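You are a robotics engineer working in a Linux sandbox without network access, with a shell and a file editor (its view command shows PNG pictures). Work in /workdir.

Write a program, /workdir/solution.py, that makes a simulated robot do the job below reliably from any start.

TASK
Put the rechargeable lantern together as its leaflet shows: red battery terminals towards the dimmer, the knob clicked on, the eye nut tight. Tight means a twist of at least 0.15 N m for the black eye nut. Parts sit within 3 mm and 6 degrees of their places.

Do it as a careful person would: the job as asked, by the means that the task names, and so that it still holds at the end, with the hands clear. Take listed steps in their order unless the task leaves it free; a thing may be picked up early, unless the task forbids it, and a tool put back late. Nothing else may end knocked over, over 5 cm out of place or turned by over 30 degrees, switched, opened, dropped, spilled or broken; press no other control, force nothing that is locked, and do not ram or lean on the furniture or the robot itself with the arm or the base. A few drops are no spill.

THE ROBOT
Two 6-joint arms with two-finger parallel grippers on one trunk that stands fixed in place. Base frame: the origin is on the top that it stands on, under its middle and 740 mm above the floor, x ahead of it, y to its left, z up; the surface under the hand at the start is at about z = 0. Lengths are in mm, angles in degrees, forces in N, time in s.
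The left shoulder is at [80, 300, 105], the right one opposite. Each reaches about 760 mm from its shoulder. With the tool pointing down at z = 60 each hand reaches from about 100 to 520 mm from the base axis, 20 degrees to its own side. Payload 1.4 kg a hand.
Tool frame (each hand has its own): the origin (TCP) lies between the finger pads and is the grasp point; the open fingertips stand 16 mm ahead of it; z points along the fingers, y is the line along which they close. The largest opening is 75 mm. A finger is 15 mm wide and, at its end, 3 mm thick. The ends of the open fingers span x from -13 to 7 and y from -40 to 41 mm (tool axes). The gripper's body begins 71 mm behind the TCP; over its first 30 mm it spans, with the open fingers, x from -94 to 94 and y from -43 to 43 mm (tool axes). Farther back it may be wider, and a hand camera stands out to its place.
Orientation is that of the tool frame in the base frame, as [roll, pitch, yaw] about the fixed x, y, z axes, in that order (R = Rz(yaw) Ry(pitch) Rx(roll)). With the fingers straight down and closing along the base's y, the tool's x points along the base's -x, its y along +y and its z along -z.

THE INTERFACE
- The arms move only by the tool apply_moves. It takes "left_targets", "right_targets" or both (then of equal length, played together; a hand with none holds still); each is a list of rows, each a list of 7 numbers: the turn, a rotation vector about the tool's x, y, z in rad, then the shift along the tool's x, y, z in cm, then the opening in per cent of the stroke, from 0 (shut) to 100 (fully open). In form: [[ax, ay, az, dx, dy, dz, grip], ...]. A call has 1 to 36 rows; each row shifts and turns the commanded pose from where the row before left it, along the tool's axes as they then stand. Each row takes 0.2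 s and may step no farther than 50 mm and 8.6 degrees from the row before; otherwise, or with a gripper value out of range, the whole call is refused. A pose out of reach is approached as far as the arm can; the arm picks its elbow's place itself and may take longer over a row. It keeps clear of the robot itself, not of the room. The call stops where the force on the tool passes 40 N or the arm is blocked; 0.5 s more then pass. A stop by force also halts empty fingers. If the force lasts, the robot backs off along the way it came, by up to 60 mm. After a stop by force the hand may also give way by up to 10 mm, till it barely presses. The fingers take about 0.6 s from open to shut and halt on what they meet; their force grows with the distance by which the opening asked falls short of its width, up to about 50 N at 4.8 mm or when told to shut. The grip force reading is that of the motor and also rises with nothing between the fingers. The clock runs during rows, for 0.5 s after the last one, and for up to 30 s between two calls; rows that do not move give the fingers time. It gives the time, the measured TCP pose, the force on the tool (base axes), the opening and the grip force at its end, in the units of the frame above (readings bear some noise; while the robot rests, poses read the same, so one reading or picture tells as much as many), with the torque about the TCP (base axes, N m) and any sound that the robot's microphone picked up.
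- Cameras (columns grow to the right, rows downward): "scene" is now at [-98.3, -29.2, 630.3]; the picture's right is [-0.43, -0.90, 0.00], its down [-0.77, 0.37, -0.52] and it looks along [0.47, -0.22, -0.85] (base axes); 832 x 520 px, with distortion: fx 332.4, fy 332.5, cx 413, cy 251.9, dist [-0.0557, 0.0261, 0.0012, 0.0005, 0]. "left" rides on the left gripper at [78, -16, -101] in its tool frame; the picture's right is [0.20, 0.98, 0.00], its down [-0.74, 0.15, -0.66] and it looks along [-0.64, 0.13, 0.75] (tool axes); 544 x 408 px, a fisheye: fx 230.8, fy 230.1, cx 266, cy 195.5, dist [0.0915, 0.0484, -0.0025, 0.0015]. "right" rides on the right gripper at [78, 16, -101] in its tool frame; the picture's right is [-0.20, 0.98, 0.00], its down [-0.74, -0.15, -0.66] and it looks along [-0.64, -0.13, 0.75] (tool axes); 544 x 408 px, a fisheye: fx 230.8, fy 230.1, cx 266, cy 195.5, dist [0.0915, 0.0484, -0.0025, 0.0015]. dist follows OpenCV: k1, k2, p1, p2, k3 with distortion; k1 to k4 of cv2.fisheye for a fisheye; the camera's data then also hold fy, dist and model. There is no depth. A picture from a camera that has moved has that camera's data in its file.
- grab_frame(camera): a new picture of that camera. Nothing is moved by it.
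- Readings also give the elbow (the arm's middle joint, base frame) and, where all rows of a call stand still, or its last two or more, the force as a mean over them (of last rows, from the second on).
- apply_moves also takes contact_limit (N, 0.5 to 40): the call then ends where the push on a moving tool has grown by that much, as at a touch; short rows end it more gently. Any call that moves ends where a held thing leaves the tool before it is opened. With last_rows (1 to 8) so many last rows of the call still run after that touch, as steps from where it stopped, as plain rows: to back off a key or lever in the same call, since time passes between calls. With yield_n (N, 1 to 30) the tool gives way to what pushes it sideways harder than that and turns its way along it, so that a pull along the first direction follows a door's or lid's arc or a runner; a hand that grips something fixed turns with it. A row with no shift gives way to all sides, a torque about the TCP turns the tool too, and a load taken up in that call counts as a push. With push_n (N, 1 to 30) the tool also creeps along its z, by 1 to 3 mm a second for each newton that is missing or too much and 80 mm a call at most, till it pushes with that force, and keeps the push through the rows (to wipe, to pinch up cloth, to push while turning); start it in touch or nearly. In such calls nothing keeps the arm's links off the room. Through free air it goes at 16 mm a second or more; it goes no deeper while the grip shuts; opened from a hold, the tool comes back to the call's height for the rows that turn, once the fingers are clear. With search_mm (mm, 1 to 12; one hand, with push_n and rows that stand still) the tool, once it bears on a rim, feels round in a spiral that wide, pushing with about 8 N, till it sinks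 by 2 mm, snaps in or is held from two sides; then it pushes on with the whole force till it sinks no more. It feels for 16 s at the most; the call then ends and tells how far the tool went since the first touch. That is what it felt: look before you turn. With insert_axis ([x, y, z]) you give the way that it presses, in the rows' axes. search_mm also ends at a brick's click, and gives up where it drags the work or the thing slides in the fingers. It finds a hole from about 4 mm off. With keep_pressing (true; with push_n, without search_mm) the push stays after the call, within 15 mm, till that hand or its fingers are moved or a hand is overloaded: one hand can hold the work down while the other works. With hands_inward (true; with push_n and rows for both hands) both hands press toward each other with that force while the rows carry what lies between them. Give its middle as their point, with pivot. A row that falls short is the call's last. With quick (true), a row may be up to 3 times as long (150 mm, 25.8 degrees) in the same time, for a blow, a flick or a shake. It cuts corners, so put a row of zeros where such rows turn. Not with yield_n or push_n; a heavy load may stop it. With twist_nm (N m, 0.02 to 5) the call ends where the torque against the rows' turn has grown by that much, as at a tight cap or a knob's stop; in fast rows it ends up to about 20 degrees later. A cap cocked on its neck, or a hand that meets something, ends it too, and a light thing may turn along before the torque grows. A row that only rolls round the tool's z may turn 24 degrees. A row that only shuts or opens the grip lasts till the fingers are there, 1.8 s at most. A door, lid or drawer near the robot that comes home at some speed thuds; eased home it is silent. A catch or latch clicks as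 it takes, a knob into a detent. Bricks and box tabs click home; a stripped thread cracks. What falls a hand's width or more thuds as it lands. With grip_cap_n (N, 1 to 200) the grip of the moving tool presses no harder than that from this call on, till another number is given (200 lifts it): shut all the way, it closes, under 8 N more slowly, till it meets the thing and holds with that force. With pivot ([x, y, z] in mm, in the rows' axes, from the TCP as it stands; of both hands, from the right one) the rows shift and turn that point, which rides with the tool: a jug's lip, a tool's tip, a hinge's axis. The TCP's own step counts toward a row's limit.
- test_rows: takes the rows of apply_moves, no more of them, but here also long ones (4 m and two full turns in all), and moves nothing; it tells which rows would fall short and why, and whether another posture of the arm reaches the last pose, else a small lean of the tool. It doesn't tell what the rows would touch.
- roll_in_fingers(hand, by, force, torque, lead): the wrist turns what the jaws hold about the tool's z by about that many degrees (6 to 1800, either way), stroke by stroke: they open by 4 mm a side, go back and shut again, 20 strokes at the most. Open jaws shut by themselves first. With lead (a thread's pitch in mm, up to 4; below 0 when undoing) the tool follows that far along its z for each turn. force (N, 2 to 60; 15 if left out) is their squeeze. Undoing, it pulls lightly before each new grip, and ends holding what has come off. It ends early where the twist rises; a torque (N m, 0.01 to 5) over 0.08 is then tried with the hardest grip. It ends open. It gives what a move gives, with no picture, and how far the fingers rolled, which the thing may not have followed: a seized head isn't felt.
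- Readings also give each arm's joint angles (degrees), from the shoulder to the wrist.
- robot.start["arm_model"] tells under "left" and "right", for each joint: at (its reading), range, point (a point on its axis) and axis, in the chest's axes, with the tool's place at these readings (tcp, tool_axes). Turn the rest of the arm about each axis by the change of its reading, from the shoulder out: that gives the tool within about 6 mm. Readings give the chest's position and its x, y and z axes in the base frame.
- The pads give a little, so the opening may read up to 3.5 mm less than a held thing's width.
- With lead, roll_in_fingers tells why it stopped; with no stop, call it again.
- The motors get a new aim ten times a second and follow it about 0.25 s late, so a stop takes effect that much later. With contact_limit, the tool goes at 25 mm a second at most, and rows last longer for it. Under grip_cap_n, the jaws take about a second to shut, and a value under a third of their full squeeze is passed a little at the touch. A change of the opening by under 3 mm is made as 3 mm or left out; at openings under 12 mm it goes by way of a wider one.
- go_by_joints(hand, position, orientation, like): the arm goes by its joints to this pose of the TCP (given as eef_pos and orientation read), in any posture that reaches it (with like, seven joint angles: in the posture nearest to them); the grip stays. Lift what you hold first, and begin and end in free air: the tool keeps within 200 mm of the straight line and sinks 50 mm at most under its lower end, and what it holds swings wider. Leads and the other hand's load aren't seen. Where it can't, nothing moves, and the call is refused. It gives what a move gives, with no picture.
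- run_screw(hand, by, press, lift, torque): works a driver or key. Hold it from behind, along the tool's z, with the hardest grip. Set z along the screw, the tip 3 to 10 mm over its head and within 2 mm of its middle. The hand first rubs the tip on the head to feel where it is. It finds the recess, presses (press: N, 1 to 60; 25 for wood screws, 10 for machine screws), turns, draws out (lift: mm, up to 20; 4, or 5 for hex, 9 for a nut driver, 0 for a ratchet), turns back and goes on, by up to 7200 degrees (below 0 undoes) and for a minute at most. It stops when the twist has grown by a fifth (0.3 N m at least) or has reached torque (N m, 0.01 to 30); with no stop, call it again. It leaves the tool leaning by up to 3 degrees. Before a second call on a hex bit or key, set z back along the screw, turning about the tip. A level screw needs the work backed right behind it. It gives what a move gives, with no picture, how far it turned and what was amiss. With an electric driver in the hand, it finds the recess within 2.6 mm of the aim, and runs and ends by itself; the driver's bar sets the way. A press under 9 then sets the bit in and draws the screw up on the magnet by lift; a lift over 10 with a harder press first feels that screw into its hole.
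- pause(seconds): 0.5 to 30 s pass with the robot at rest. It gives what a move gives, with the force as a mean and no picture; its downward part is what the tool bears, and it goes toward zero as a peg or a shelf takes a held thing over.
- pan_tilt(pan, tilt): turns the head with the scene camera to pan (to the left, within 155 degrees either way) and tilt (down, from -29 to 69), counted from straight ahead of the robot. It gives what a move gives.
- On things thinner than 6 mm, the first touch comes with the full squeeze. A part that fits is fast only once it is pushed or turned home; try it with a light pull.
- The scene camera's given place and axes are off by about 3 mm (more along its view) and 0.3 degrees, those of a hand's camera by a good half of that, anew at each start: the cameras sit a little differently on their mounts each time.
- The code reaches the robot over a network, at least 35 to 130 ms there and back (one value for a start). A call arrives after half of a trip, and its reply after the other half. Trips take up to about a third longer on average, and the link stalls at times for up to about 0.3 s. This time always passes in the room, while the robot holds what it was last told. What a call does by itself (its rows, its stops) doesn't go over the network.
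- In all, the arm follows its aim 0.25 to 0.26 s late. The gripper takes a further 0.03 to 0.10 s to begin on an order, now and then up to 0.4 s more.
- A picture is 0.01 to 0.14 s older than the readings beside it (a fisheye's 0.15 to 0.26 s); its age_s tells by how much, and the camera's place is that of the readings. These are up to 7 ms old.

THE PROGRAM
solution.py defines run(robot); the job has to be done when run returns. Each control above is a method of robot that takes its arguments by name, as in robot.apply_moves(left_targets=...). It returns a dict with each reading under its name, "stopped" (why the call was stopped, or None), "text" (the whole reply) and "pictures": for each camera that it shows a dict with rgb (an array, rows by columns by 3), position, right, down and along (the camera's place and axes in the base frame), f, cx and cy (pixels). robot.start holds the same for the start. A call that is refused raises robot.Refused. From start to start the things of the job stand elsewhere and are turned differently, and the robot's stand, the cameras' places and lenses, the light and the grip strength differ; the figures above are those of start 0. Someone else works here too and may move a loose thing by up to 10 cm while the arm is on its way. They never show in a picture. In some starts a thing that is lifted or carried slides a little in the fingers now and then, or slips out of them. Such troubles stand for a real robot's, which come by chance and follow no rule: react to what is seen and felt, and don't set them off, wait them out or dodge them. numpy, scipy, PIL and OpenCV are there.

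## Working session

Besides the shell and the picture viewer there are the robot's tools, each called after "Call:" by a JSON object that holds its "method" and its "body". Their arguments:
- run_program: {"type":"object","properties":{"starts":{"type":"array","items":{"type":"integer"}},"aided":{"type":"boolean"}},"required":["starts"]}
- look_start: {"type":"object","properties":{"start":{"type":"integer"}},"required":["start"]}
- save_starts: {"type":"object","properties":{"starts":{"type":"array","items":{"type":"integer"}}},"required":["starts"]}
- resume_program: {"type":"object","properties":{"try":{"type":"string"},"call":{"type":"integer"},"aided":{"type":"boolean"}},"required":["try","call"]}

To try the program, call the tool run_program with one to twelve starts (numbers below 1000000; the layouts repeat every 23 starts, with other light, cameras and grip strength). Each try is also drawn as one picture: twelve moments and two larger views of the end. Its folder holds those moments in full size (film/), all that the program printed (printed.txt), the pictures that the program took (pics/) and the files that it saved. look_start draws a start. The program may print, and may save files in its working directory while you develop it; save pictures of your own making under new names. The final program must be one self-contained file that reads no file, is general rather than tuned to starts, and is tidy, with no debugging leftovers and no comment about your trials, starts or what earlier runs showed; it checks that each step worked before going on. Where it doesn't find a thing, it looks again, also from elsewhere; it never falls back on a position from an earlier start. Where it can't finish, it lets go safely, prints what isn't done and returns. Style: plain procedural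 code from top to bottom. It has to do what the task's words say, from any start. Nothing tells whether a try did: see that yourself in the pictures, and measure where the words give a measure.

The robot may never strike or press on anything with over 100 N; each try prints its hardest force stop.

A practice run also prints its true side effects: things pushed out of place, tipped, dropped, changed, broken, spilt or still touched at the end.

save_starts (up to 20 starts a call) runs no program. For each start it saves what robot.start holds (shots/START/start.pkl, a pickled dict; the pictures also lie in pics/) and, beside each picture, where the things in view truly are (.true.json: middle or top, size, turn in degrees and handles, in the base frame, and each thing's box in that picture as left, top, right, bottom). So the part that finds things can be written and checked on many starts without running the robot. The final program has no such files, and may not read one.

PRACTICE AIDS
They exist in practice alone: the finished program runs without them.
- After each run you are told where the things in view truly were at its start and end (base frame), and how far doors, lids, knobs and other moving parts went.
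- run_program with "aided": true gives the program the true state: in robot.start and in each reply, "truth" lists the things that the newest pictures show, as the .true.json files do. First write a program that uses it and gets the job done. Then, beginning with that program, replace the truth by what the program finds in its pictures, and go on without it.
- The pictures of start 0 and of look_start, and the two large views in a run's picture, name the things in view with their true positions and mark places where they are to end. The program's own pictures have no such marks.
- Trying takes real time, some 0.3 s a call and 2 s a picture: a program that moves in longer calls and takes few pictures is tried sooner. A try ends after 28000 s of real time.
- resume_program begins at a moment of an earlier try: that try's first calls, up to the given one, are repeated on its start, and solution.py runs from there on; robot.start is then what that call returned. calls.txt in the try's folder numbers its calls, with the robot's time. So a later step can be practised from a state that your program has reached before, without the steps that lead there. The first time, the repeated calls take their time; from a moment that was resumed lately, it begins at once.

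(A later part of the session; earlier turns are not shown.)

```bash
cd /workdir/dev && cat src/85_handle*.py
```

```text
# ---------------------------------------------------------------- picking and placing

GRIP_FORCE, FULL_GRIP = 35, 200
# Where a part may meet a rim: the height above its seat, and how widely it then feels by shifting and by turning.
RIMS = {"battery": [(10, .5, .55)], "dimmer": [(10, .5, 1)], "deck": [(113, .6, 0), (13, .1, 2)], "knob": [(9, .55, 0)],
        "reflector": [(14, .55, 0)], "column": [(99.5, .55, 0)], "globe": [(10, .55, 0)],
        "hood": [(32, .55, 0), (5, .4, 0)], "nut": [(6, .55, 0)]}
PUSH = {"battery": 21, "dimmer": 13, "knob": 21}  # N that press a part home while it is held
NUDGE = [1, 1, 0, 0, 0, 1.5]  # how far work on the lantern may shift and turn it
THREAD_PITCH, THREAD_USED = 1., 5.
TIGHT = .22  # N m beyond the twist of the running nut


def close_on(hand, name, width):
    set_gap(hand, 0, grip_cap_n=FULL_GRIP if KIND[name] == "battery" else GRIP_FORCE)
    arms[hand]["hold"] = arms[hand]["gap"]
    if abs(arms[hand]["gap"] + 1 - width) > 4:
        raise Trouble(f"the fingers did not close on the {name}")


def lost_hold(hand):
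    return arms[hand]["gap"] < .6 * arms[hand]["hold"]


def pick(hand, name, grip):
    """Picks a part up; returns False, with nothing done, if it is no longer where the grip was planned for."""
    (tool, (_, _, width, yaws, _)), planned, clear = grip, located(name), way_out(name)
    near = nearness(hand, arm_joints(hand, planned @ tool), wide_gap(width), obstacles(name, *parts_on(name)))
    set_gap(hand, wide_gap(width) + np.clip(2 * near - 1, -8, 0))
    travel(hand, arm_joints(hand, raised(planned @ tool, clear)), clear)
    for height in (25, 0):
        if not (look(hand, name) or name in fallen or hidden(hand, name)):
            arms[hand]["barred"].append(true_joints(hand))
            return False
        moved_by = untwist(inv(planned) @ located(name))
        if norm(moved_by[:3]) > 12 or norm(moved_by[3:]) > 12:
            return False
        settle(hand, raised(located(name) @ tool, height), 2 if height else 1.1)
    refine(hand_view(hand, picture(hand)), name, 6)
    close_on(hand, name, width)
    # The fingers centre what they close on and square it with their faces.
    astray = untwist(shift(*-PAD) @ held_pose(hand, name) @ tool @ shift(*PAD))
    held = shift(*PAD) @ twist(astray * [1, 0, 1, 0, 1, yaws is None]) @ shift(*-PAD) @ inv(tool)
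    assume(name, hand, inv(located(hand)) @ true_tool(hand) @ held, [.9, .9, .7, .6, .6, .8])
    lift(hand, clear)
    check_hold(hand, name)
    return True


def check_hold(hand, name):
    """Measures how a part lies in the fingers, where it may have slid or turned; returns the picture's view."""
    if lost_hold(hand):
        raise Trouble(f"the {name} slipped out of the fingers")
    view = hand_view(hand, picture(hand))
    doubt(name, [.2, .2, .3, .3, .3, .3])
    before, pose, pad = covariance.copy(), located(name), true_tool(hand) @ shift(*PAD)
    slides = [pad @ shift(x, 0, z) @ turn(Y, lean) @ inv(pad) @ pose
              for x, z, lean in grid([0, -4, 4], [0, 5, -3], [0, -5, 5]) if not x * lean]
    spins = [pose @ turn(Z, degrees) for degrees in (-12, -6, 6, 12) if KIND[name] in ("dimmer", "deck")]
    swings = [pad @ shift(z=z) @ turn(Y, lean) @ inv(pad) @ pose for z, lean in grid([0, 8], range(-40, 41, 10))]
    best, chosen = .4, (before, None)
    for guesses, slide, lean, cost in (([pose], 0, 0, 0), (slides + spins, 4, 3, .15), (swings, 6, 20, .3)):
        if best < .9 - cost:
            steps = twist(1e-3 * np.diag([.75 * slide, slide / 40, slide, slide / 8, lean, slide / 8]))
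            play_room = untwist(inv(pose) @ pad @ steps @ inv(pad) @ pose) / 1e-3
            covariance[np.ix_(SLOTS[name], SLOTS[name])] += play_room.T @ play_room + np.diag([0, 0, 0, 0, 0, slide ** 2])
            for guess in guesses:
                result = fit(view, name, inv(view["pose"]) @ guess, 6 if slide else 4)
                if merit(result) - cost > best:
                    best, chosen = merit(result) - cost, (covariance.copy(), result)
    covariance[:] = chosen[0]
    if chosen[1]:
        accept(view, chosen[1])
    return view


def seat_tool(hand, name, degrees):
    """The tool's pose that puts a held part in its seat, turned by so much."""
    place = located("base") @ SEAT[name]
    if name == "knob":
        place = located("deck") @ inv(SEAT["deck"]) @ SEAT[name]
    if name == "deck":
        place = place @ turn(Z, np.degrees(things["dimmer"]["pose"][X, 3] / -SEAT["dimmer"][Y, 3]))
    return place @ turn(Z, degrees) @ inv(held_pose(hand, name))


def lookout(hand, name, above, tried):
    """A posture near a pose of the tool, if it can be with the load over the rod's top, from which the base shows."""
    rim = moved(turn(Z, np.arange(0, 360, 20)), np.array([[RADIUS["base"], 0, 22.]]))[:, 0]
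    marks = np.r_[rim, grid([0], [0], range(70, 160, 15))]
    higher = max(0, ROD_TOP + 5 - SEAT[name][Z, 3] - LEAD_IN[name])
    steps = grid([0, -50, 50, -100, 100], [0, -50, 50, -100, 100], np.unique([0, higher]))
    tools = shift(*steps.T) @ above
    joints = arm_joints(hand, tools)
    near = clearance(hand, joints, arms[hand]["gap"], obstacles(), load_balls(name, held_pose(hand, name)))[0]
    rating = np.array([min(shown_share(hand, tool, "base", marks), .75) for tool in tools])
    rating -= norm(steps - [0, 0, higher], axis=1) / 1000
    for earlier in tried:
        rating -= .4 * ramp(abs(joints - earlier).max(1), 15, 0)
    rating[1:] -= 9 * ((joint_room(joints - offsets(hand)) < 2) | (near < min(8, near[0])))[1:]
    return joints[rating.argmax()]


def approach_seat(hand, name):
    """Carries a part to above its seat, looking at the base on the way; returns the turn that suits the arm best."""
    tried = []
    for _ in range(4):
        base, turns = located("base"), np.array(SYMMETRY[KIND[name]])
        ratings = rate_seating(hand, name, base, turn(Z, turns) @ inv(held_pose(hand, name)), arms[hand]["gap"], 2.5)
        if not np.isfinite(ratings.max()):
            raise Trouble(f"the {name} cannot be seated as it is held")
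        degrees = turns[ratings.argmax()] + NUT_STROKE / 2 * (name == "nut")
        tried.append(lookout(hand, name, shift(z=LEAD_IN[name]) @ seat_tool(hand, name, degrees), tried))
        travel(hand, tried[-1])
        check_hold(hand, name)
        if look(hand, "base") and things["base"]["turn known"] and norm(untwist(inv(base) @ located("base"))) < 10:
            above = shift(z=LEAD_IN[name]) @ seat_tool(hand, name, degrees)
            travel(hand, arm_joints(hand, above), LEAD_IN[name] - LET_GO[name])
            return degrees
    raise Trouble("the base does not show")


def height_over(hand, tool):
    return true_tool(hand)[Z, 3] - tool[Z, 3]


def sink(hand, tool, height, step=8, slack=2.4):
    """Lowers the hand to a height over a pose in short steps; returns whether nothing held it up."""
    aim = height_over(hand, tool)
    while aim > height:
        aim = max(height, aim - step)
        glide(hand, shift(z=aim) @ tool, 4, free=False)
        if height_over(hand, tool) > aim + slack:
            return False
    return True


def feel_in(hand, name, tool, rim, sideways, swing):
    """Taps on a rim, ever wider round, until the part goes past it; returns the pose that it went in on, or None."""
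    for _ in range(12):
        if sink(hand, tool, rim + 4, slack=5):
            break
    centre, touches, level, drift = held_pose(hand, name), [], rim, np.zeros(2)
    for tap in range(25):
        step = tap ** .5 * np.array([sideways * np.cos(2.4 * tap), sideways * np.sin(2.4 * tap), 0, 0, 0, swing * np.sin(1.9 * tap)])
        wanted = tool @ centre @ twist(step) @ inv(centre)
        trial = shift(*-drift) @ wanted
        if len(reachable(hand, arm_joints(hand, shift(z=[level + 4, level - 10]) @ trial))) < 2:
            continue
        if tap:
            glide(hand, shift(z=level + 4) @ trial, 6, free=False)
        glide(hand, shift(z=level - 6) @ trial, 4, free=False)
        if height_over(hand, tool) < level - 1.5:
            glide(hand, shift(z=level - 10) @ trial, 4, free=False)
            if height_over(hand, tool) < max(rim, level - 1) - min(5, rim / 2):
                return trial
        touches.append(height_over(hand, tool))
        level = np.median(touches)
        if tap > 3 and level > rim + 4.5:
            break
        drift = (drift + .35 * ((true_tool(hand) - wanted) @ centre)[:2, 3]).clip(-2, 2)
    return None


def rub(hand, radius):
    """Circles with a light push, so that a part that hangs on an edge drops in."""
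    angle = np.linspace(0, 4 * np.pi, 25)
    out = radius * np.sin(angle / 4)
    press_along(hand, arm_joints(hand, shift(out * np.cos(angle), out * np.sin(angle)) @ true_tool(hand)), 4)


def clicked():
    return "snap" in link["heard"]


def press_home(hand, most):
    """Presses down ever harder, up to so many newtons or until something clicks."""
    start = true_tool(hand)
    for newtons in range(5, most + 1, 4):
        if not clicked():
            press_along(hand, arm_joints(hand, shift(z=[min(0, height_over(hand, start))] * 2) @ start), newtons)
    relax(hand)


def line_up(hand, name, degrees):
    """Holds a part just over the first rim on its way; returns the tool's pose at the seat."""
    foot, rim = held_pose(hand, name)[:3, 3], RIMS[KIND[name]][0][0]
    settle(hand, shift(z=rim + 6) @ seat_tool(hand, name, degrees), 2, foot)
    refine(check_hold(hand, name), "base")
    tool = seat_tool(hand, name, degrees)
    settle(hand, shift(z=rim + 4) @ tool, .8, foot)
    return tool


def push_in(hand, name, tool):
    """Takes a part past its rims and presses it home; returns whether it got past them."""
    link["heard"] = ""
    for rim in RIMS[KIND[name]]:
        tool = feel_in(hand, name, tool, *rim)
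        if tool is None:
            return False
    if LET_GO[name]:
        for more in (0, 2, 4, 6):
            if height_over(hand, tool) < LET_GO[name] - 1:
                glide(hand, shift(z=LET_GO[name] + more) @ tool, free=False)
        return True
    for _ in range(12):
        if sink(hand, tool, -2.5, slack=4) or height_over(hand, tool) < 5:
            break
        rub(hand, 1.5)
    if KIND[name] in PUSH:
        press_home(hand, PUSH[KIND[name]])
    elif height_over(hand, tool) > 1.5:
        rub(hand, 1.5)
    relax(hand)
    return True


def seat(hand, name):
    """Lowers a held part into its seat; returns the pose that it has there on the base."""
    degrees = approach_seat(hand, name)
    if name == "nut":
        sink(hand, line_up(hand, name, degrees), 3, 2.5)
        rub(hand, 2.5)
        turn_nut(hand, inv(held_pose(hand, name)), [])
        return shift(z=THREAD_USED) @ SEAT[name]
    for _ in range(3):
        if push_in(hand, name, line_up(hand, name, degrees)):
            refine(check_hold(hand, name), "base")
            error = untwist(inv(located("base") @ SEAT[name] @ turn(Z, degrees)) @ located(name))
            if clicked() or error[Z] < LET_GO[name] + 4 + RADIUS[name] / 20 and norm(error[3:5]) < 12:
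                return SEAT[name] @ turn(Z, degrees)
        lift(hand, max(0, RIMS[KIND[name]][0][0] + 6 + SEAT[name][Z, 3] - located(name)[Z, 3]), free=False)
        doubt("base", NUDGE)
    arms[hand]["barred"].append(true_joints(hand))
    raise Trouble(f"the {name} does not go into its seat")


def press_knob():
    """Presses on the knob's top with the shut fingertips."""
    poses, _, rating = grips_of("knob")
    knob = shift(z=HEIGHT["knob"] - GRIPS["knob"][0][0]) @ located("knob")
    ratings = {hand: rating - abs(TILTS)[:, None] + rate_path(hand, knob @ poses, (0, 15, 30), 0, obstacles("knob")) for hand in HANDS}
    hand, tool = handiest("knob", ratings)
    tips = moved(tool, np.array([(PAD[X], 0, 16)]))[0]
    tool = located("knob") @ shift(-tips[X], -tips[Y], HEIGHT["knob"] - GRIPS["knob"][0][0]) @ tool
    set_gap(hand, 0, grip_cap_n=GRIP_FORCE)
    travel(hand, arm_joints(hand, shift(z=30) @ tool), 30)
    settle(hand, shift(z=10) @ tool, 1)
    sink(hand, tool, -1, 3)
    press_home(hand, 33)
    lift(hand, 30)
    if not clicked():
        print("The knob was pressed home, but no click was heard.")


def handiest(name, ratings):
    """Gets the hand ready that is rated best for a part on the lantern; returns it and its tool's pose."""
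    hand = max(HANDS, key=lambda hand: ratings[hand].max() - 12 * (not arms[hand]["calibrated"]))
    rating, (tool, _) = best_grip(name, ratings[hand])
    if not np.isfinite(rating):
        lift_bars()
        raise Trouble(f"no hand can reach the {name}")
    park(other_hand(hand))
    examine(hand, "base")
    return hand, tool


def turn_nut(hand, grip, strokes, push=9):
    """One stroke clockwise, pressing so that the lantern stays; returns its twists and their rise over a free stroke's."""
    start, twists = true_tool(hand), []
    centre = shift(*(start @ inv(grip))[:3, 3])
    running = np.median(strokes[:10], 0) if len(strokes) > 2 else np.full(NUT_STROKE // 15, .15)
    for first in range(0, NUT_STROKE, 15):
        press_along(hand, arm_joints(hand, centre @ turn(Z, -np.linspace(first, first + 15, 4)) @ inv(centre) @ start), push)
        twists.append(link["reply"][hand + "_torque"][Z])
        rise = np.array(twists) - running[:len(twists)]
        if rise[-1] > TIGHT or rise[-2:].sum() > TIGHT * 1.2:
            break
    return twists, rise[-1]


def tighten():
    """Screws the nut down until a fresh grip meets the full twist at once."""
    poses, (width,), rating = grips_of("nut")
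    hand, grip = handiest("nut", {hand: rating + rate_seating(hand, "nut", located("base"), poses, width, 1) for hand in HANDS})
    grip = turn(Z, heading(located("base")) + NUT_STROKE / 2) @ shift(z=2) @ grip
    set_gap(hand, width + 10)
    travel(hand, arm_joints(hand, shift(*located("nut")[:3, 3] + [0, 0, LEAD_IN["nut"]]) @ grip), LEAD_IN["nut"])
    strokes, force, push = [], GRIP_FORCE, 9
    for _ in range(36):
        refine(hand_view(hand, picture(hand)), "base")
        settle(hand, shift(*located("nut")[:3, 3]) @ grip, 1)
        set_gap(hand, 0, grip_cap_n=force)
        if abs(arms[hand]["gap"] + 1 - width) > 4:
            raise Trouble("the fingers did not close on the nut")
        twists, rise = turn_nut(hand, grip, strokes, push)
        if len(twists) == NUT_STROKE // 15:
            strokes.append(twists)
        elif rise < TIGHT:
            force, push = FULL_GRIP, min(push + 4, 21)
        relax(hand)
        set_gap(hand, width + 10)
        height = max(0, things["nut"]["pose"][Z, 3] - SEAT["nut"][Z, 3] - THREAD_PITCH * len(twists) * 15 / 360) * (len(twists) > 1)
        assume("nut", "base", shift(z=height) @ SEAT["nut"], [.2, .2, .3, .2, .2, .1])
        if len(twists) == 1:
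            return lift(hand, 35)
        doubt("base", NUDGE)
        back = turn(Z, heading(true_tool(hand) @ inv(grip)) * (1 - eased(16)))
        follow(hand, arm_joints(hand, shift(*located("nut")[:3, 3]) @ back @ grip))
    raise Trouble("the nut does not come tight")


def let_go(hand):
    """Opens the fingers a little, but does not leave them wedged against what is round them."""
    relax(hand)
    gap = arms[hand]["gap"] + 6.5
    set_gap(hand, gap)
    if arms[hand]["gap"] < min(gap, 75) - 2.5:
        set_gap(hand, arms[hand]["gap"] - .5)


def put_down(hand, name, goal):
    travel(hand, arm_joints(hand, shift(z=55) @ goal @ inv(held_pose(hand, name))), 55)
    check_hold(hand, name)
    tool = goal @ inv(held_pose(hand, name))
    settle(hand, shift(z=6) @ tool, 1.5)
    sink(hand, tool, -2)
    let_go(hand)
    assume_on_table(name, goal, 2, 2)
    if goal[Z, Z] < .999:
        fallen.add(name)
    lift(hand, 55)


def back_off(hand):
    """Lifts the hand until it and its load are clear of all things, or as clear as they get."""
    load = [load_balls(name, held_pose(hand, name)) for name in parts_on(hand)]
    path = reachable(hand, arm_joints(hand, shift(z=np.arange(0, 165, 5.)) @ true_tool(hand)))
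    if len(path):
        space = np.minimum(*clearance(hand, path, arms[hand]["gap"], obstacles(), *load))
        with contextlib.suppress(Trouble):
            lift(hand, 5 * space.clip(max=12).argmax())
```

```bash
cd /workdir/dev && cat src/90_run*.py
```

```text
# ---------------------------------------------------------------- the job

relays = []  # the parts that were set down on the way to their seats
redone = []  # the parts that were taken off their seats again


def nearest_hand(name):
    """The hand that is at work right over a part, or else the one that reaches it best."""
    def remoteness(hand):
        over = norm((true_tool(hand) - located(name))[:2, 3]) < 60
        return reach_error(hand, located(name)[:3, 3], 0) - arms[hand]["calibrated"] * (900 if over else 150)

    return min(HANDS, key=remoteness)


def loose_parts():
    return [name for name in list(PARTS)[1:] if name not in parts_on("base")]


def locate(name):
    """Makes sure of a part's pose with a hand's camera, searching the table anew if it is not where it was."""
    for searches in range(5):
        if searches or name not in things:
            survey(loose_parts() + ["base"] * (not parts_on("base")))
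        if name in fallen and name not in things:
            assume_on_table(name, located("base") @ SEAT[name], 30, 1)
        if name in things:
            hand = nearest_hand(name)
            park(other_hand(hand))
            if name not in fallen and examine(hand, name):
                return
            if name != "base" and things[name]["seen by"]:
                fallen.add(name)
            if name in fallen and search(hand, name) and (name in fallen or things[name]["on"] or examine(hand, name)):
                return
            mistakes.append((KIND[name], located(name)))
        if searches and name != "base":
            fallen.add(name)
    raise Stuck(f"the {name} does not show")


def take(name, plan):
    """Picks a part up as planned; returns False if the plan has to be made anew."""
    hand, grip, _ = plan
    park(other_hand(hand))
    if arms[hand]["calibrated"]:
        return pick(hand, name, grip)
    if name in fallen or not examine(hand, name):
        calibrate(hand)
    return False


def place_base():
    """Moves the base to where all its seats are in easy reach; returns whether it stands there."""
    locate("base")
    plan = plan_base() if relays.count("base") < 3 and "column" not in parts_on("base") else None
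    if plan and take("base", plan):
        put_down(plan[0], "base", plan[2])
        relays.append("base")
    return plan is None


def mount(hand, name):
    """Seats a held part and lets go."""
    pose = seat(hand, name)
    let_go(hand)
    assume(name, "base", pose, SEATED_SPREAD)
    doubt("base", NUDGE)
    lift(hand, LEAD_IN[name] - LET_GO[name])


def check_seat(name):
    """Looks whether a part sits right, with the hand that is next to it."""
    hand = min(HANDS, key=lambda hand: norm(true_tool(hand)[:3, 3] - middle(name)))
    visit(hand, middle(name), [], -15)
    if not (look(hand, name) or redone.count(name) < 2 and search(hand, name)):
        print(f"The {name} went down into its seat, but does not show there plainly.")
    if name not in parts_on("base"):
        redone.append(name)
        raise Trouble(f"the {name} does not sit right")


def place_part(name):
    """Makes the next move with a part; returns whether it is now in its seat and fast."""
    if not things["base"]["turn known"]:
        locate("base")
    if name not in parts_on("base"):
        if best_seating(name) < EASY / 2 and not place_base():
            return False
        locate(name)
    if name not in parts_on("base"):
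        hand, _, goal = plan = plan_righting(name) if name in fallen else plan_part(name, 10 + 14 * relays.count(name))
        if not take(name, plan):
            return False
        if goal is not None:
            put_down(hand, name, plan_rest(hand, name) if name in fallen else goal)
            relays.append(name)
            return False
        mount(hand, name)
    check_seat(name)
    if name == "knob" and not clicked():
        press_knob()
    if name == "nut":
        tighten()
    return True


def recover():
    """After a mishap: lifts the hands clear, and sets down what they still hold."""
    for hand in HANDS:
        relax(hand)
        for name in parts_on(hand):
            if lost_hold(hand):
                plumb = grid(*located(name)[:2, 3:], range(0, 170, 5))
                things.pop(name)
                assume_on_table(name, shift(*plumb[np.argmax(distance(plumb, obstacles()) > 0)]), 30, 1)
                fallen.update({name} - {"base"})
        if not parts_on(hand) and not arms[hand]["opening"]:
            let_go(hand)
        back_off(hand)
        for name in parts_on(hand):
            put_down(hand, name, plan_rest(hand, name))


def persist(step, *arguments):
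    """Repeats a step until it says that it is done, recovering from its mishaps."""
    lift_bars()
    shaken = False
    for _ in range(18):
        try:
            if shaken:
                recover()
            shaken = False
            if step(*arguments):
                return
        except Trouble as trouble:
            print(f"Trying again: {trouble}.")
            shaken = True
    raise Stuck("there were too many mishaps")


def withdraw():
    """Leaves the hands empty and clear, as well as that can be done."""
    for _ in range(3):
        try:
            recover()
            break
        except Trouble as trouble:
            print(f"While letting go: {trouble}.")
    for hand in HANDS:
        park(hand)


def run(robot):
    connect(robot)
    to_do = list(PARTS)[1:]
    try:
        found = [find for view in sweep((-50, 0, 50)) for find in candidates(view, PARTS)]
        choose_parts(found, list(PARTS))
        survey(list(PARTS), found)
        persist(place_base)
        while to_do:
            persist(place_part, to_do[0])
            to_do.pop(0)
        print("The lantern is together.")
    except (Trouble, Stuck) as trouble:
        print(f"Stopped, as {trouble}. Not done: {', '.join(to_do)}.")
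    withdraw()
```

```bash
cd /workdir/dev && cat src/60_plan*.py
```

```text
# ---------------------------------------------------------------- planning

YAWS = np.arange(0, 360, 10)
TILTS = np.arange(-60, 41, 5)
PAD = np.array([2., 0, 10])
# The ways to hold each kind: height of the fingertips, shift along y, width, the tool's yaws (None for any), a rating.
GRIPS = {
    "base": [(118, 0, 5.8, None, 0)],
    "battery": [(17, 0, 22, (90, 270), 0), (17, 10, 22, (90, 270), -4), (17, -10, 22, (90, 270), -4), (21, 0, 50, (0, 180), -2)],
    "dimmer": [(17, 0, 16, (0, 180), 0), (17, 0, 30, (90, 270), 0), (26.5, 0, 13.5, None, -24)],
    "deck": [(25, 0, 27, None, 0)],
    "knob": [(3.5, 0, 16.8, None, 0)],
    "reflector": [(.6, 0, 44, None, 0)],
    "column": [(42, 0, 23.4, None, 0)],
    "globe": [(64, 0, 50, None, 0)],
    "hood": [(17.5, 0, 28, None, 0)],
    "nut": [(2.5, 0, 28, None, 0)]}
# The turns of a part that leave it the same.
SYMMETRY = {kind: YAWS for kind in GRIPS} | {"base": [0], "battery": [0], "dimmer": [0, 180], "deck": [0]}
# How far above its seat a part begins its way down, and where the fingers may let go.
LEAD_IN = {name: ROD_TOP + 5 - seat[Z, 3] for name, seat in SEAT.items()}
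LEAD_IN.update({"first battery": 45, "second battery": 45, "dimmer": 45, "knob": 28, "nut": 25})
LET_GO = {name: 0 for name in PARTS} | {"reflector": 8.5}
# The heights at which a kind can be held from any side, and how far it may lean when let go and still come to stand.
WAISTS = {"battery": (10, 17, 25), "dimmer": (12, 19), "knob": (5, 10), "column": (16, 32, 48), "globe": (22, 42, 62), "nut": (7, 10)}
MOST_LEAN = {"battery": 12, "dimmer": 8, "knob": 20, "column": 3, "globe": 5, "nut": 25}
TABLE_LIFTS = (0, 14, 32, 55)
NUT_STROKE = 120
BEST, EASY = 38, 20  # the ratings of a move in the open, and of one that leaves some room to spare


@functools.cache
def grips_of(kind):
    """The tool's poses in a part's frame, by way, tilt and yaw; the width of each way; and a rating."""
    tool = pointing_down(YAWS, TILTS[:, None])
    drop = -(moved(tool, np.array([(-3, 0, 16), (7.5, 0, 16)]) - PAD)[..., Z]).min(-1)
    poses = np.array([shift(0, along, tips + drop) @ tool @ shift(*-PAD) for tips, along, *_ in GRIPS[kind]])
    allowed = np.array([np.where(np.isin(YAWS, YAWS if yaws is None else yaws), rating, -np.inf) for *_, yaws, rating in GRIPS[kind]])
    slant = .12 * abs(TILTS + 5) + 8 * ramp(abs(TILTS), 30, 60)
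    return poses, [way[2] for way in GRIPS[kind]], allowed[:, None] - slant[:, None]


def wide_gap(width):
    return min(75, width + 13)


def raised(tools, heights):
    """These poses of the tool so much higher up; for the first bit it moves along the faces of its fingers."""
    heights, across = np.asarray(heights, float), tools[..., :3, Y]
    aside = -np.minimum(heights, 25) * across[..., Z] / (1 - across[..., Z] ** 2).clip(.4)
    return shift(aside * across[..., X], aside * across[..., Y], heights) @ tools


def reach_error(hand, places, ideal):
    return abs(norm(places[..., :2] - shoulder(hand)[:2], axis=-1) - ideal)


def overreach(hand, places):
    """How far these places are beyond where an arm is stiff enough, and how far on the other arm's side."""
    return (reach_error(hand, places, 0) - 420).clip(0) + (SIDE[hand] * places[..., Y] - 30).clip(0)


def rate_path(hand, tools, lifts, gap, solids, own=(), slack=0):
    """How well the arm can lower the tool to each of these poses; -inf where it cannot."""
    joints = arm_joints(hand, raised(tools[..., None, :, :], lifts))
    spare = joint_room(joints - offsets(hand)).min(-1)
    rating = np.full(spare.shape, -np.inf)
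    able = (spare > 3 - slack) & (abs(np.diff(joints, axis=-2)).max((-1, -2)) < 50)
    if able.any():
        near, low = (value.min(-1) for value in clearance(hand, joints[able], gap, solids, idle=PARKED))
        inner = nearness(hand, joints[able], gap, own).min(-1) if own else 9
        value = 1.5 * np.minimum(near, 14) + np.minimum(spare[able], 9) + 2 * np.minimum(inner, 4)
        rating[able] = np.where((near > 3 - slack) & (low > -1.5 - slack) & (inner > -.8 - slack), value, -np.inf)
    return rating - .1 * overreach(hand, tools[..., :3, 3])


def rate_on_table(hand, name, pose, tools, width):
    """The rating of picking a part up from a pose, or of setting it down there."""
    solids = obstacles(name, *parts_on(name))
    return rate_path(hand, pose @ tools, TABLE_LIFTS, wide_gap(width), solids, part_solids(name, pose))


def rate_seating(hand, name, base, tools, width, slack=0):
    """The rating of lowering a part into its seat."""
    before = list(PARTS)[:list(PARTS).index(name)]
    own = [piece for part in before for piece in part_solids(part, base @ SEAT[part])]
    lifts = np.linspace(LET_GO[name], LEAD_IN[name], 2 + int(LEAD_IN[name] / 28))
    solids = obstacles(name, *before, *parts_on("base")) + part_solids("base", base)[-1:]
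    solids += part_solids("knob", base @ SEAT["knob"]) * ("knob" in before)
    turns, gap = ((0, NUT_STROKE / 2, -NUT_STROKE / 2), width + 9) if name == "nut" else ((0,), width + 5)
    seats = base @ SEAT[name] @ turn(Z, turns)
    return np.min([rate_path(hand, seat @ tools, lifts, gap, solids, own, slack) for seat in seats], 0)


def table_ratings(hand, name, pose):
    poses, widths, _ = grips_of(KIND[name])
    return np.array([rate_on_table(hand, name, pose, tools, width) for tools, width in zip(poses, widths)])


def seat_ratings(hand, name, base, slack=0):
    """The rating of each grip for seating a part, in the best of the turns that leave it the same."""
    poses, widths, rating = grips_of(KIND[name])
    seating = np.full(rating.shape, -np.inf)
    for way, width in enumerate(widths):
        allowed = np.isfinite(rating[way])
        seating[way][allowed] = rate_seating(hand, name, base, poses[way][allowed], width, slack)
    return rating + np.max([np.roll(seating, degrees // 10, -1) for degrees in SYMMETRY[KIND[name]]], 0)


def free_spots(name, centre, margin):
    """Places on the table with room for a part, the roomiest and nearest to centre first."""
    places = grid(np.arange(0, 620, 20.), np.arange(-760, 760, 20.), [5])
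    space = distance(places, ROBOT_SOLIDS + obstacles(name, *parts_on(name))) - RADIUS[name]
    rating = np.minimum(space, 2.5 * margin) - .25 * centre(places)
    rating[(space < margin) | (table_margin(places) < RADIUS[name] + 40)] = -np.inf
    spots = []
    for index in np.argsort(-rating)[:np.isfinite(rating).sum()]:
        if len(spots) < 10 and all(norm(places[index, :2] - spot[:2, 3]) > 50 for spot in spots):
            spots.append(shift(*places[index, :2]))
    return spots


def best_grip(name, ratings):
    """The best rating, and its grip as the tool's pose in the part's frame and the row of GRIPS."""
    index = np.unravel_index(ratings.argmax(), ratings.shape)
    return ratings[index], (grips_of(KIND[name])[0][index], GRIPS[KIND[name]][index[0]])


def ways_to(name, picks, spot):
    """For each turn of a part at a spot, the best (rating, hand, grip) that brings it there from its pick."""
    ways = [(-np.inf, None, None)] * len(YAWS)
    for hand, pick in picks.items():
        if np.isfinite(pick).any():
            put = table_ratings(hand, name, spot)
            for step in range(len(YAWS)):
                rating, grip = best_grip(name, pick + np.roll(put, -step, -1))
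                ways[step] = max(ways[step], (rating, hand, grip), key=lambda way: way[0])
    return ways


def pick_ratings(name):
    return {hand: table_ratings(hand, name, located(name)) + grips_of(KIND[name])[2] for hand in HANDS}


def best_seating(name):
    return max(seat_ratings(hand, name, located("base")).max() for hand in HANDS)


def lift_bars():
    """Allows again the postures that were barred after a mishap."""
    for hand in HANDS:
        arms[hand]["barred"].clear()


def plan_part(name, relay_cost):
    """The next move of a part as (hand, grip, goal): into its seat if goal is None, else to a handier spot."""
    picks, plans, slack = pick_ratings(name), [], 2 * (best_seating(name) < EASY / 2)
    seats = {hand: seat_ratings(hand, name, located("base"), slack) for hand in HANDS}
    first, last = (max(HANDS, key=lambda hand: ratings[hand].max()) for ratings in (picks, seats))
    if not np.isfinite(seats[last].max()):
        lift_bars()
        raise Trouble(f"no hand can reach the seat of the {name}")
    for hand in HANDS:
        rating, grip = best_grip(name, picks[hand] - grips_of(KIND[name])[2].clip(-99) + seats[hand])
        plans.append((rating - 6 * (not arms[hand]["calibrated"]), hand, grip, None))

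    def remoteness(places):
        return reach_error(last, places, 320) + overreach(first, places) + .25 * norm(places - located(name)[:3, 3], axis=1)

    for spot in free_spots(name, remoteness, 22):
        if max(plan[0] for plan in plans) > seats[last].max() + BEST - relay_cost - 8 * (len(plans) > 2):
            break
        onward = table_ratings(last, name, spot)
        for step, (rating, hand, grip) in enumerate(ways_to(name, picks, spot)):
            second = (np.roll(onward, -step, -1) + seats[last]).max()
            plans.append((second + min(0, rating - 62) - relay_cost, hand, grip, spot @ turn(Z, YAWS[step])))
    rating, *plan = max(plans, key=lambda plan: plan[0])
    return plan if np.isfinite(rating) else plan_righting(name)


def plan_landing(hand, name, tools, gap, ratings, slack=0):
    """The best (rating, tool, goal) for setting down a part held in one of these ways: upright, or else on its side."""
    leans = np.r_[np.linspace(-1, 1, 7) * (MOST_LEAN[KIND[name]] + 2 * slack), -90, 90] if KIND[name] in WAISTS else np.zeros(1)
    lies = grounded(name, twist(leans[:, None, None] * np.c_[np.zeros((len(tools), 3)), tools[:, :3, Y]]) @ shift(z=-HEIGHT[name] / 2))
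    ratings = np.where(lowest(hand, lies @ tools, gap) > -1.5 - slack, ratings - 2 * abs(leans)[:, None], -np.inf)
    lean, way = np.unravel_index(np.argsort(-ratings, axis=None)[:min(150, np.isfinite(ratings).sum())], ratings.shape)
    here, best = located(name)[:3, 3], (-np.inf, None, None)
    spots = free_spots(name, lambda places: reach_error(hand, places, 340) + .25 * norm(places - here, axis=1), 18 + HEIGHT[name] / 3)
    for spot in spots[:6] if len(way) else ():
        goals = spot @ turn(Z, YAWS[:, None]) @ lies[lean, way]
        # What lies with its top towards the shoulder is the easiest to stand up next.
        inward = goals[..., :2, Z] @ (shoulder(hand) - spot[:3, 3])[:2] / 25
        total = ratings[lean, way] + inward + rate_path(hand, goals @ tools[way], TABLE_LIFTS, gap, obstacles(name), slack=slack)
        yaw, choice = np.unravel_index(total.argmax(), total.shape)
        best = max(best, (total.max(), tools[way[choice]], goals[yaw, choice]), key=lambda landing: landing[0])
    return best


def plan_rest(hand, name):
    """A free place and turn in which a hand can set down what it holds."""
    goal = plan_landing(hand, name, inv(held_pose(hand, name))[None], arms[hand]["gap"] + 7, 0, 2.5)[2]
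    if goal is None:
        raise Trouble(f"there is no room to set the {name} down")
    return goal


def grips_from_above(name):
    """For each way to hold a part, all the tool's poses in its frame that come from above as it lies now."""
    poses, _, rating = grips_of(KIND[name])
    for way, upright, allowed in zip(GRIPS[KIND[name]], poses, np.isfinite(rating)):
        _, along, width, yaws, _ = way
        heights = WAISTS.get(KIND[name], []) if yaws or name not in BOXY else []
        height, yaw, tilt = grid(heights, yaws or YAWS, np.arange(-180, 180, 5)).T
        tools = np.r_[upright[allowed], shift(0, along, height) @ pointing_down(yaw, tilt) @ shift(*-PAD)]
        up = (located(name) @ tools)[:, Z]
        yield way, tools[(up[:, Z] < -.45) & (abs(up[:, Y]) < .75)]


def way_out(name):
    """How far a part has to be lifted before it can be carried off."""
    on_rod = name in fallen and norm((middle(name) - middle("base"))[:2]) < 10
    return max(TABLE_LIFTS[-1], on_rod * (ROD_TOP + 8 - (located(name) - grounded(name, located(name)))[Z, 3]))


def plan_righting(name):
    """The move (hand, grip, goal) that stands a fallen part up on the table, or turns it over on its way there."""
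    foreign = obstacles(*PARTS)
    own, lifts = obstacles(name)[len(foreign):], np.linspace(0, 1, 5) ** 1.5 * way_out(name)
    plans = []
    for slack, narrower in ((0, 0), (1, 5), (2.5, 8)):
        for hand in HANDS:
            for way, tools in grips_from_above(name):
                gap, poses = wide_gap(way[2]), located(name) @ tools
                ratings = rate_path(hand, poses, lifts, gap - narrower, foreign, own, slack) + way[4] - 25 * abs(poses[:, Z, Y])
                able = np.argsort(-ratings)[:min(250, np.isfinite(ratings).sum())]
                if len(able):
                    rating, tool, goal = plan_landing(hand, name, tools[able], gap, ratings[able])
                    plans.append((rating - 20 * (not arms[hand]["calibrated"]), hand, (tool, way), goal))
        if any(np.isfinite(plan[0]) for plan in plans):
            return max(plans, key=lambda plan: plan[0])[1:]
    lift_bars()
    raise Trouble(f"the {name} cannot be gripped where it is")


def workability(base):
    """How well the hardest of the parts still to come can be seated on a base at this pose."""
    hand, worst = min(HANDS, key=lambda hand: reach_error(hand, base[:3, 3], 320)), np.inf
    for name in ("deck", "nut", "reflector", "column", "knob", "dimmer", "first battery", "second battery"):
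        if name not in parts_on("base") and worst > -np.inf:
            worst = min(worst, seat_ratings(hand, name, base).max())
    return worst


def plan_base():
    """The move (hand, grip, goal) that brings the base to where all seats are in easy reach, or None if it is there."""
    here = located("base")
    best, plan = workability(here) + 7, None
    if best > EASY:
        return None
    picks = pick_ratings("base")

    def remoteness(places):
        return np.min([reach_error(hand, places, 320) + 90 * (not arms[hand]["calibrated"]) for hand in HANDS], 0) \
            + .2 * norm(places - here[:3, 3], axis=1)

    for spot in free_spots("base", remoteness, 15):
        ways = ways_to("base", picks, spot)
        steps = [step for step in np.argsort(abs((YAWS - heading(here) + 180) % 360 - 180)) if ways[step][0] > 40]
        for step in steps[:9:4]:
            rating = workability(spot @ turn(Z, YAWS[step]))
            if rating > best:
                best, plan = rating, (*ways[step][1:], spot @ turn(Z, YAWS[step]))
        if best > EASY:
            break
    return plan


def joint_path(knots, step):
    lengths = np.r_[0, np.cumsum(abs(np.diff(knots, axis=0) * [1, 1, .8, .5, .5, .4]).max(1) + 1e-6)]
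    along = np.linspace(0, lengths[-1], 2 + int(lengths[-1] / step))
    return np.array([np.interp(along, lengths, column) for column in np.transpose(knots)]).T


def held_pose(hand, name):
    return inv(true_tool(hand)) @ located(name)


def route(hand, goal):
    """The knots of a way in joint space that keeps hand and load high, clear of things and about level."""
    start, gap, held = true_joints(hand), arms[hand]["gap"], parts_on(hand)
    load = load_balls(held[0], held_pose(hand, held[0])) if held else NO_LOAD
    upright = inv(true_tool(hand))[:3, Z]
    solids = obstacles()
    least = np.minimum(np.minimum(*clearance(hand, np.array([start, goal]), gap, solids, load)) - 1, 8)

    def costs(choices, step):
        paths = [joint_path(np.array([start, *vias, goal]), step) for vias in choices]
        joints = np.concatenate(paths)
        near, low = clearance(hand, joints, gap, solids, load)
        need = np.minimum(8, np.minimum(*[end + .7 * abs(joints - at).max(1) for end, at in zip(least, (start, goal))]))
        lean = np.degrees(np.arccos((tool_pose(hand, joints)[:, Z, :3] @ upright).clip(-1, 1))) * bool(held)
        cost = 1 + 6 * ramp(near, 45, 0) ** 2 + 1.5 * ramp(low, 110, 20) + (lean / (10 if "base" in held else 25)) ** 2
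        cost += 300 * (joint_room(joints - offsets(hand)) < -2)
        cost += 300 * (np.minimum(near, low) < need) * (1 + (need - np.minimum(near, low)) / 20)
        pieces = np.split(cost, np.cumsum([len(path) for path in paths])[:-1])
        lengths = [norm(np.diff(path, axis=0), axis=1).sum() for path in paths]
        return np.array([(piece.mean() * length, piece.max()) for piece, length in zip(pieces, lengths)])

    straight = np.array([.7 * start + .3 * goal, .3 * start + .7 * goal])
    if costs([straight], .7)[0, 1] < (300 if abs(goal - start).max() < 12 else 2.5):
        return np.array([start, goal])
    lifted = [np.array([start, goal]) + [0, -a, -b, c, 0, 0] for a, b, c in grid([0, 12, 30], [0, 15], [0, 20])]
    for step, spread, rounds in ((3, 12, 4), (1.5, 30, 8), (1.5, 60, 12)):
        choices = np.array([straight] + lifted)
        for attempt in range(rounds):
            choices = choices.clip(JOINT_LOW + 2 + offsets(hand), JOINT_HIGH - 2 + offsets(hand))
            best = choices[costs(choices, step)[:, 0].argmin()]
            choices = best + dice.normal(size=(16, 2, 6)) * np.linspace(0, spread * (1 - attempt / rounds), 16)[:, None, None]
        if costs([best], .7)[0, 1] < 300:
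            return np.array([start, *best, goal])
    arms[hand]["barred"].append(goal)
    raise Trouble(f"no free way for the {hand} hand")


def viewpoints(hand, target, avoid, slant):
    """Postures from which the hand's camera looks down on a place, the best first."""
    yaw, tilt, away = grid(np.arange(0, 360, 15), [-55, -40, -25, -12, 0, 12, 25], [80, 120, 170]).T
    joints = arm_joints(hand, shift(*target) @ pointing_down(yaw, tilt) @ shift(-12, 0, -away))
    able = joint_room(joints - offsets(hand)) > 4
    if not able.any():
        return []
    joints, tilt, away = joints[able], tilt[able], away[able]
    near = np.minimum(*clearance(hand, joints, arms[hand]["gap"], obstacles()))
    rating = np.minimum(near, 50) - .5 * abs(tilt - slant) - .1 * away - .12 * abs(joints - true_joints(hand)).max(1)
    for earlier in avoid:
        rating -= 40 * ramp(norm(joints - earlier, axis=1), 110, 0)
    order = np.argsort(-rating)
    return list(joints[order[near[order] > (16 if arms[hand]["calibrated"] else 32)]])
```

```bash
cd /workdir/dev && ./lg 33_218 385 475 2>&1 | tail -150
```

```text
[ 418] -> False 
[ 419] line_up(right,reflector,50.0)
[ 420] settle(right,<383.1,-147.1,82.0,-166>,2,[12, 0, 8]) err [0.06 0.96 0.76] [-0.35 -0.52 -0.15]
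[ 421] check_hold(right,reflector) -> right q0.55 s13 d[-0.83 -0.35 0.93 -0.02 0.72 -0.2 ] held [12.26 0. 6.83] mid [ 381.52 -146.8 75.57] yaw -4 tilt 0.4 TRUE [389.0, -1
[ 421] refine(right,base) -> True q0.88 s1 <382.3,-147.5,0.1,-54>
[ 425] settle(right,<384.2,-147.1,79.1,-165>,0.8,[12, 0, 8]) err [-0.82 -0.48 -1.72] [-0.04 0.21 -0.16]
[ 425] -> <384.2,-147.1,61.1,-165> 
[ 425] push_in(right,reflector,<384.2,-147.1,61.1,-165>)
[ 425] feel_in(right,reflector,<384.2,-147.1,61.1,-165>,14,0.6,0)
[ 474] -> False 
[ 475] TROUBLE in seat the reflector does not go into its seat
[ 475] TROUBLE in mount the reflector does not go into its seat
[ 475] TROUBLE in place_part the reflector does not go into its seat
[ 475] PRINT Trying again: the reflector does not go into its seat.
[ 475] recover()
```

```bash
cd /workdir/dev && W=260 ./lg 33_218 270 426 2>&1 | tail -150
```

```text
[ 270] check_hold(right,knob) -> right q0.54 s1 d[-0.04 -0.16 0.13 -0.07 -0.09 0.01] held [ 8.99 -0.11 18.51] mid [ 352.3 -169.98 70.9 ] yaw -64 tilt 0.6 TRUE [350.0, -172.0, 71.0] 166.0 0
[ 270] refine(right,base) -> True q0.91 s2 <382.8,-147.5,0.1,-54>
[ 272] settle(right,<347.4,-171.9,81.0,-154>,0.8,[9, 0, 19]) err [0.1 0.02 0.46] [ 0. -0.3 -0.05]
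[ 272] -> <347.4,-171.9,68.0,-154> 
[ 272] push_in(right,knob,<347.4,-171.9,68.0,-154>)
[ 272] feel_in(right,knob,<347.4,-171.9,68.0,-154>,9,0.6,0)
[ 275] -> <347.4,-171.9,68.0,-154> 
[ 280] !! heard: snap
[ 281] press_home(right,21) z 66.5
[ 283] check_hold(right,knob) -> right q0.64 s3 d[ 0.06 0.24 -0.51 -0.24 0.06 0. ] held [ 9.14 -0.18 19.08] mid [ 353. -169.41 54.58] yaw -64 tilt 0.2 TRUE [350.0, -171.0, 55.0] 167.0 1
[ 283] refine(right,base) -> True q0.91 s1 <382.7,-147.5,0.1,-54>
[ 283] -> <0.0,-38.0,48.0,-10> 
[ 283] let_go(right)
[ 289] sits(right,knob) -> True q0.88 s0 d[ 0.23 0.2 -0.29 0.59 0.03 -0.29] [ 0. -38. 48.] tilt [ 0. -0.]
[ 289] refine(right,knob,5) -> True q0.88 s0 d[ 0.14 0.01 -0.1 0.05 0.01 -0.2 ] [ 0.14 -38.02 47.9 ] tilt [ 0.01 -0.05]
[ 289] TRUTH [('tern base', [381.0, -149.0, 79.0], -54.0, 0, [0.0, 159.0]), ('mmer knob', [351.0, -171.0, 56.0], 167.0, 0, [48.0, 63.0])]
[ 292] sight(right,column) -> False m0.29 <411.5,-289.9,0.1,-0>
[ 292] -> True errors [-0.14 0.39 0.43 4.16 -1.33 -3.96] [-0.7 2.2 -2.1 -0.1 -0.2 -0.2 18.9 0. 0. ]
[ 292] plan_part(reflector,10)
[ 292] -> (right,(<-6.0,-2.2,16.6,-160>,(0.6,0,44,None,0)),None) tilt -50/0
[ 292] pick(right,reflector,(<-6.0,-2.2,16.6,-160>,(0.6,0,44,None,0)))
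[ 296] sight(right,globe) -> False m0.54 q0.49 s3 <659.2,-347.2,-0.0,-1>
[ 296] sight(right,globe){'far': True} -> False m0.54 q0.49 s3 <659.2,-347.2,-0.0,-1>
[ 297] settle(right,<583.7,-184.1,41.6,-160>,2) err [-1.48 -0.12 -0.38] [-0.11 0.05 0.19]
[ 299] settle(right,<583.6,-183.8,16.6,-160>,1.1) err [ 0. -0.37 0.73] [0.02 0.06 0.13]
[ 300] refine(right,reflector,6) -> True q0.69 s6 <589.6,-181.6,-0.0,0>
[ 301] set_gap(right,0){'grip_cap_n': 35} gap 42.7 force 34.2
[ 303] check_hold(right,reflector) -> right q0.81 s1 d[-0.28 -0.18 -1.42 -0.91 2.67 -0.07] held [ 8.22 -0.1 16.22] mid [ 588.52 -183.58 51.4 ] yaw -0 tilt 3.4 TRUE [585.0, -186.0, 51.0] 72.0 1
[ 303] mount(right,reflector)
[ 306] check_hold(right,reflector) -> right q0.89 s4 d[-7.14 -2.54 1.01 0.07 -1.23 -0.05] held [12. -0.06 9.57] mid [ 274.54 -100.61 176.18] yaw -4 tilt 1.3 TRUE [277.0, -101.0, 172.0] 68.0 3
[ 309] -> 50.0 
[ 309] line_up(right,reflector,50.0)
[ 310] settle(right,<382.7,-146.8,82.5,-164>,2,[12, 0, 10]) err [ 0.03 -1.11 -0. ] [ 0.19 0.08 -0.03]
[ 311] check_hold(right,reflector) -> right q0.71 s1 d[-0.98 -0.17 0.04 -0.01 0.3 -0.12] held [12.58 0.11 8.79] mid [ 381.56 -148.6 73.38] yaw -4 tilt 0.8 TRUE [388.0, -147.0, 72.0] 68.0 2
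[ 311] refine(right,base) -> True q0.88 s5 <382.2,-146.9,0.1,-54>
[ 312] settle(right,<383.2,-146.8,80.5,-164>,0.8,[12, 0, 10]) err [ 0.35 -0.42 -0.05] [0.1 0.15 0.03]
[ 312] -> <383.2,-146.8,62.5,-164> 
[ 312] push_in(right,reflector,<383.2,-146.8,62.5,-164>)
[ 312] feel_in(right,reflector,<383.2,-146.8,62.5,-164>,14,0.6,0)
[ 361] -> False 
[ 362] line_up(right,reflector,50.0)
[ 364] settle(right,<383.2,-146.8,82.5,-164>,2,[13, 0, 9]) err [0.81 0.82 1.18] [-0.07 -0.27 0.09]
[ 365] check_hold(right,reflector) -> right q0.60 s12 d[-0.47 -0.27 0.59 -0.69 1.01 0.71] held [12.45 0.04 8.1 ] mid [ 382.79 -146.34 75.28] yaw -3 tilt 1.2 TRUE [389.0, -145.0, 72.0] 70.0 4
[ 365] refine(right,base) -> True q0.88 s2 <381.8,-147.3,0.1,-54>
[ 369] settle(right,<383.1,-147.1,80.0,-166>,0.8,[13, 0, 9]) err [-0.73 0.81 -0.04] [0.01 0.1 0.19]
[ 369] -> <383.1,-147.1,62.0,-166> 
[ 369] push_in(right,reflector,<383.1,-147.1,62.0,-166>)
[ 369] feel_in(right,reflector,<383.1,-147.1,62.0,-166>,14,0.6,0)
[ 418] -> False 
[ 419] line_up(right,reflector,50.0)
[ 420] settle(right,<383.1,-147.1,82.0,-166>,2,[12, 0, 8]) err [0.06 0.96 0.76] [-0.35 -0.52 -0.15]
[ 421] check_hold(right,reflector) -> right q0.55 s13 d[-0.83 -0.35 0.93 -0.02 0.72 -0.2 ] held [12.26 0. 6.83] mid [ 381.52 -146.8 75.57] yaw -4 tilt 0.4 TRUE [389.0, -145.0, 72.0] 69.0 5
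[ 421] refine(right,base) -> True q0.88 s1 <382.3,-147.5,0.1,-54>
[ 425] settle(right,<384.2,-147.1,79.1,-165>,0.8,[12, 0, 8]) err [-0.82 -0.48 -1.72] [-0.04 0.21 -0.16]
[ 425] -> <384.2,-147.1,61.1,-165> 
[ 425] push_in(right,reflector,<384.2,-147.1,61.1,-165>)
[ 425] feel_in(right,reflector,<384.2,-147.1,61.1,-165>,14,0.6,0)
```

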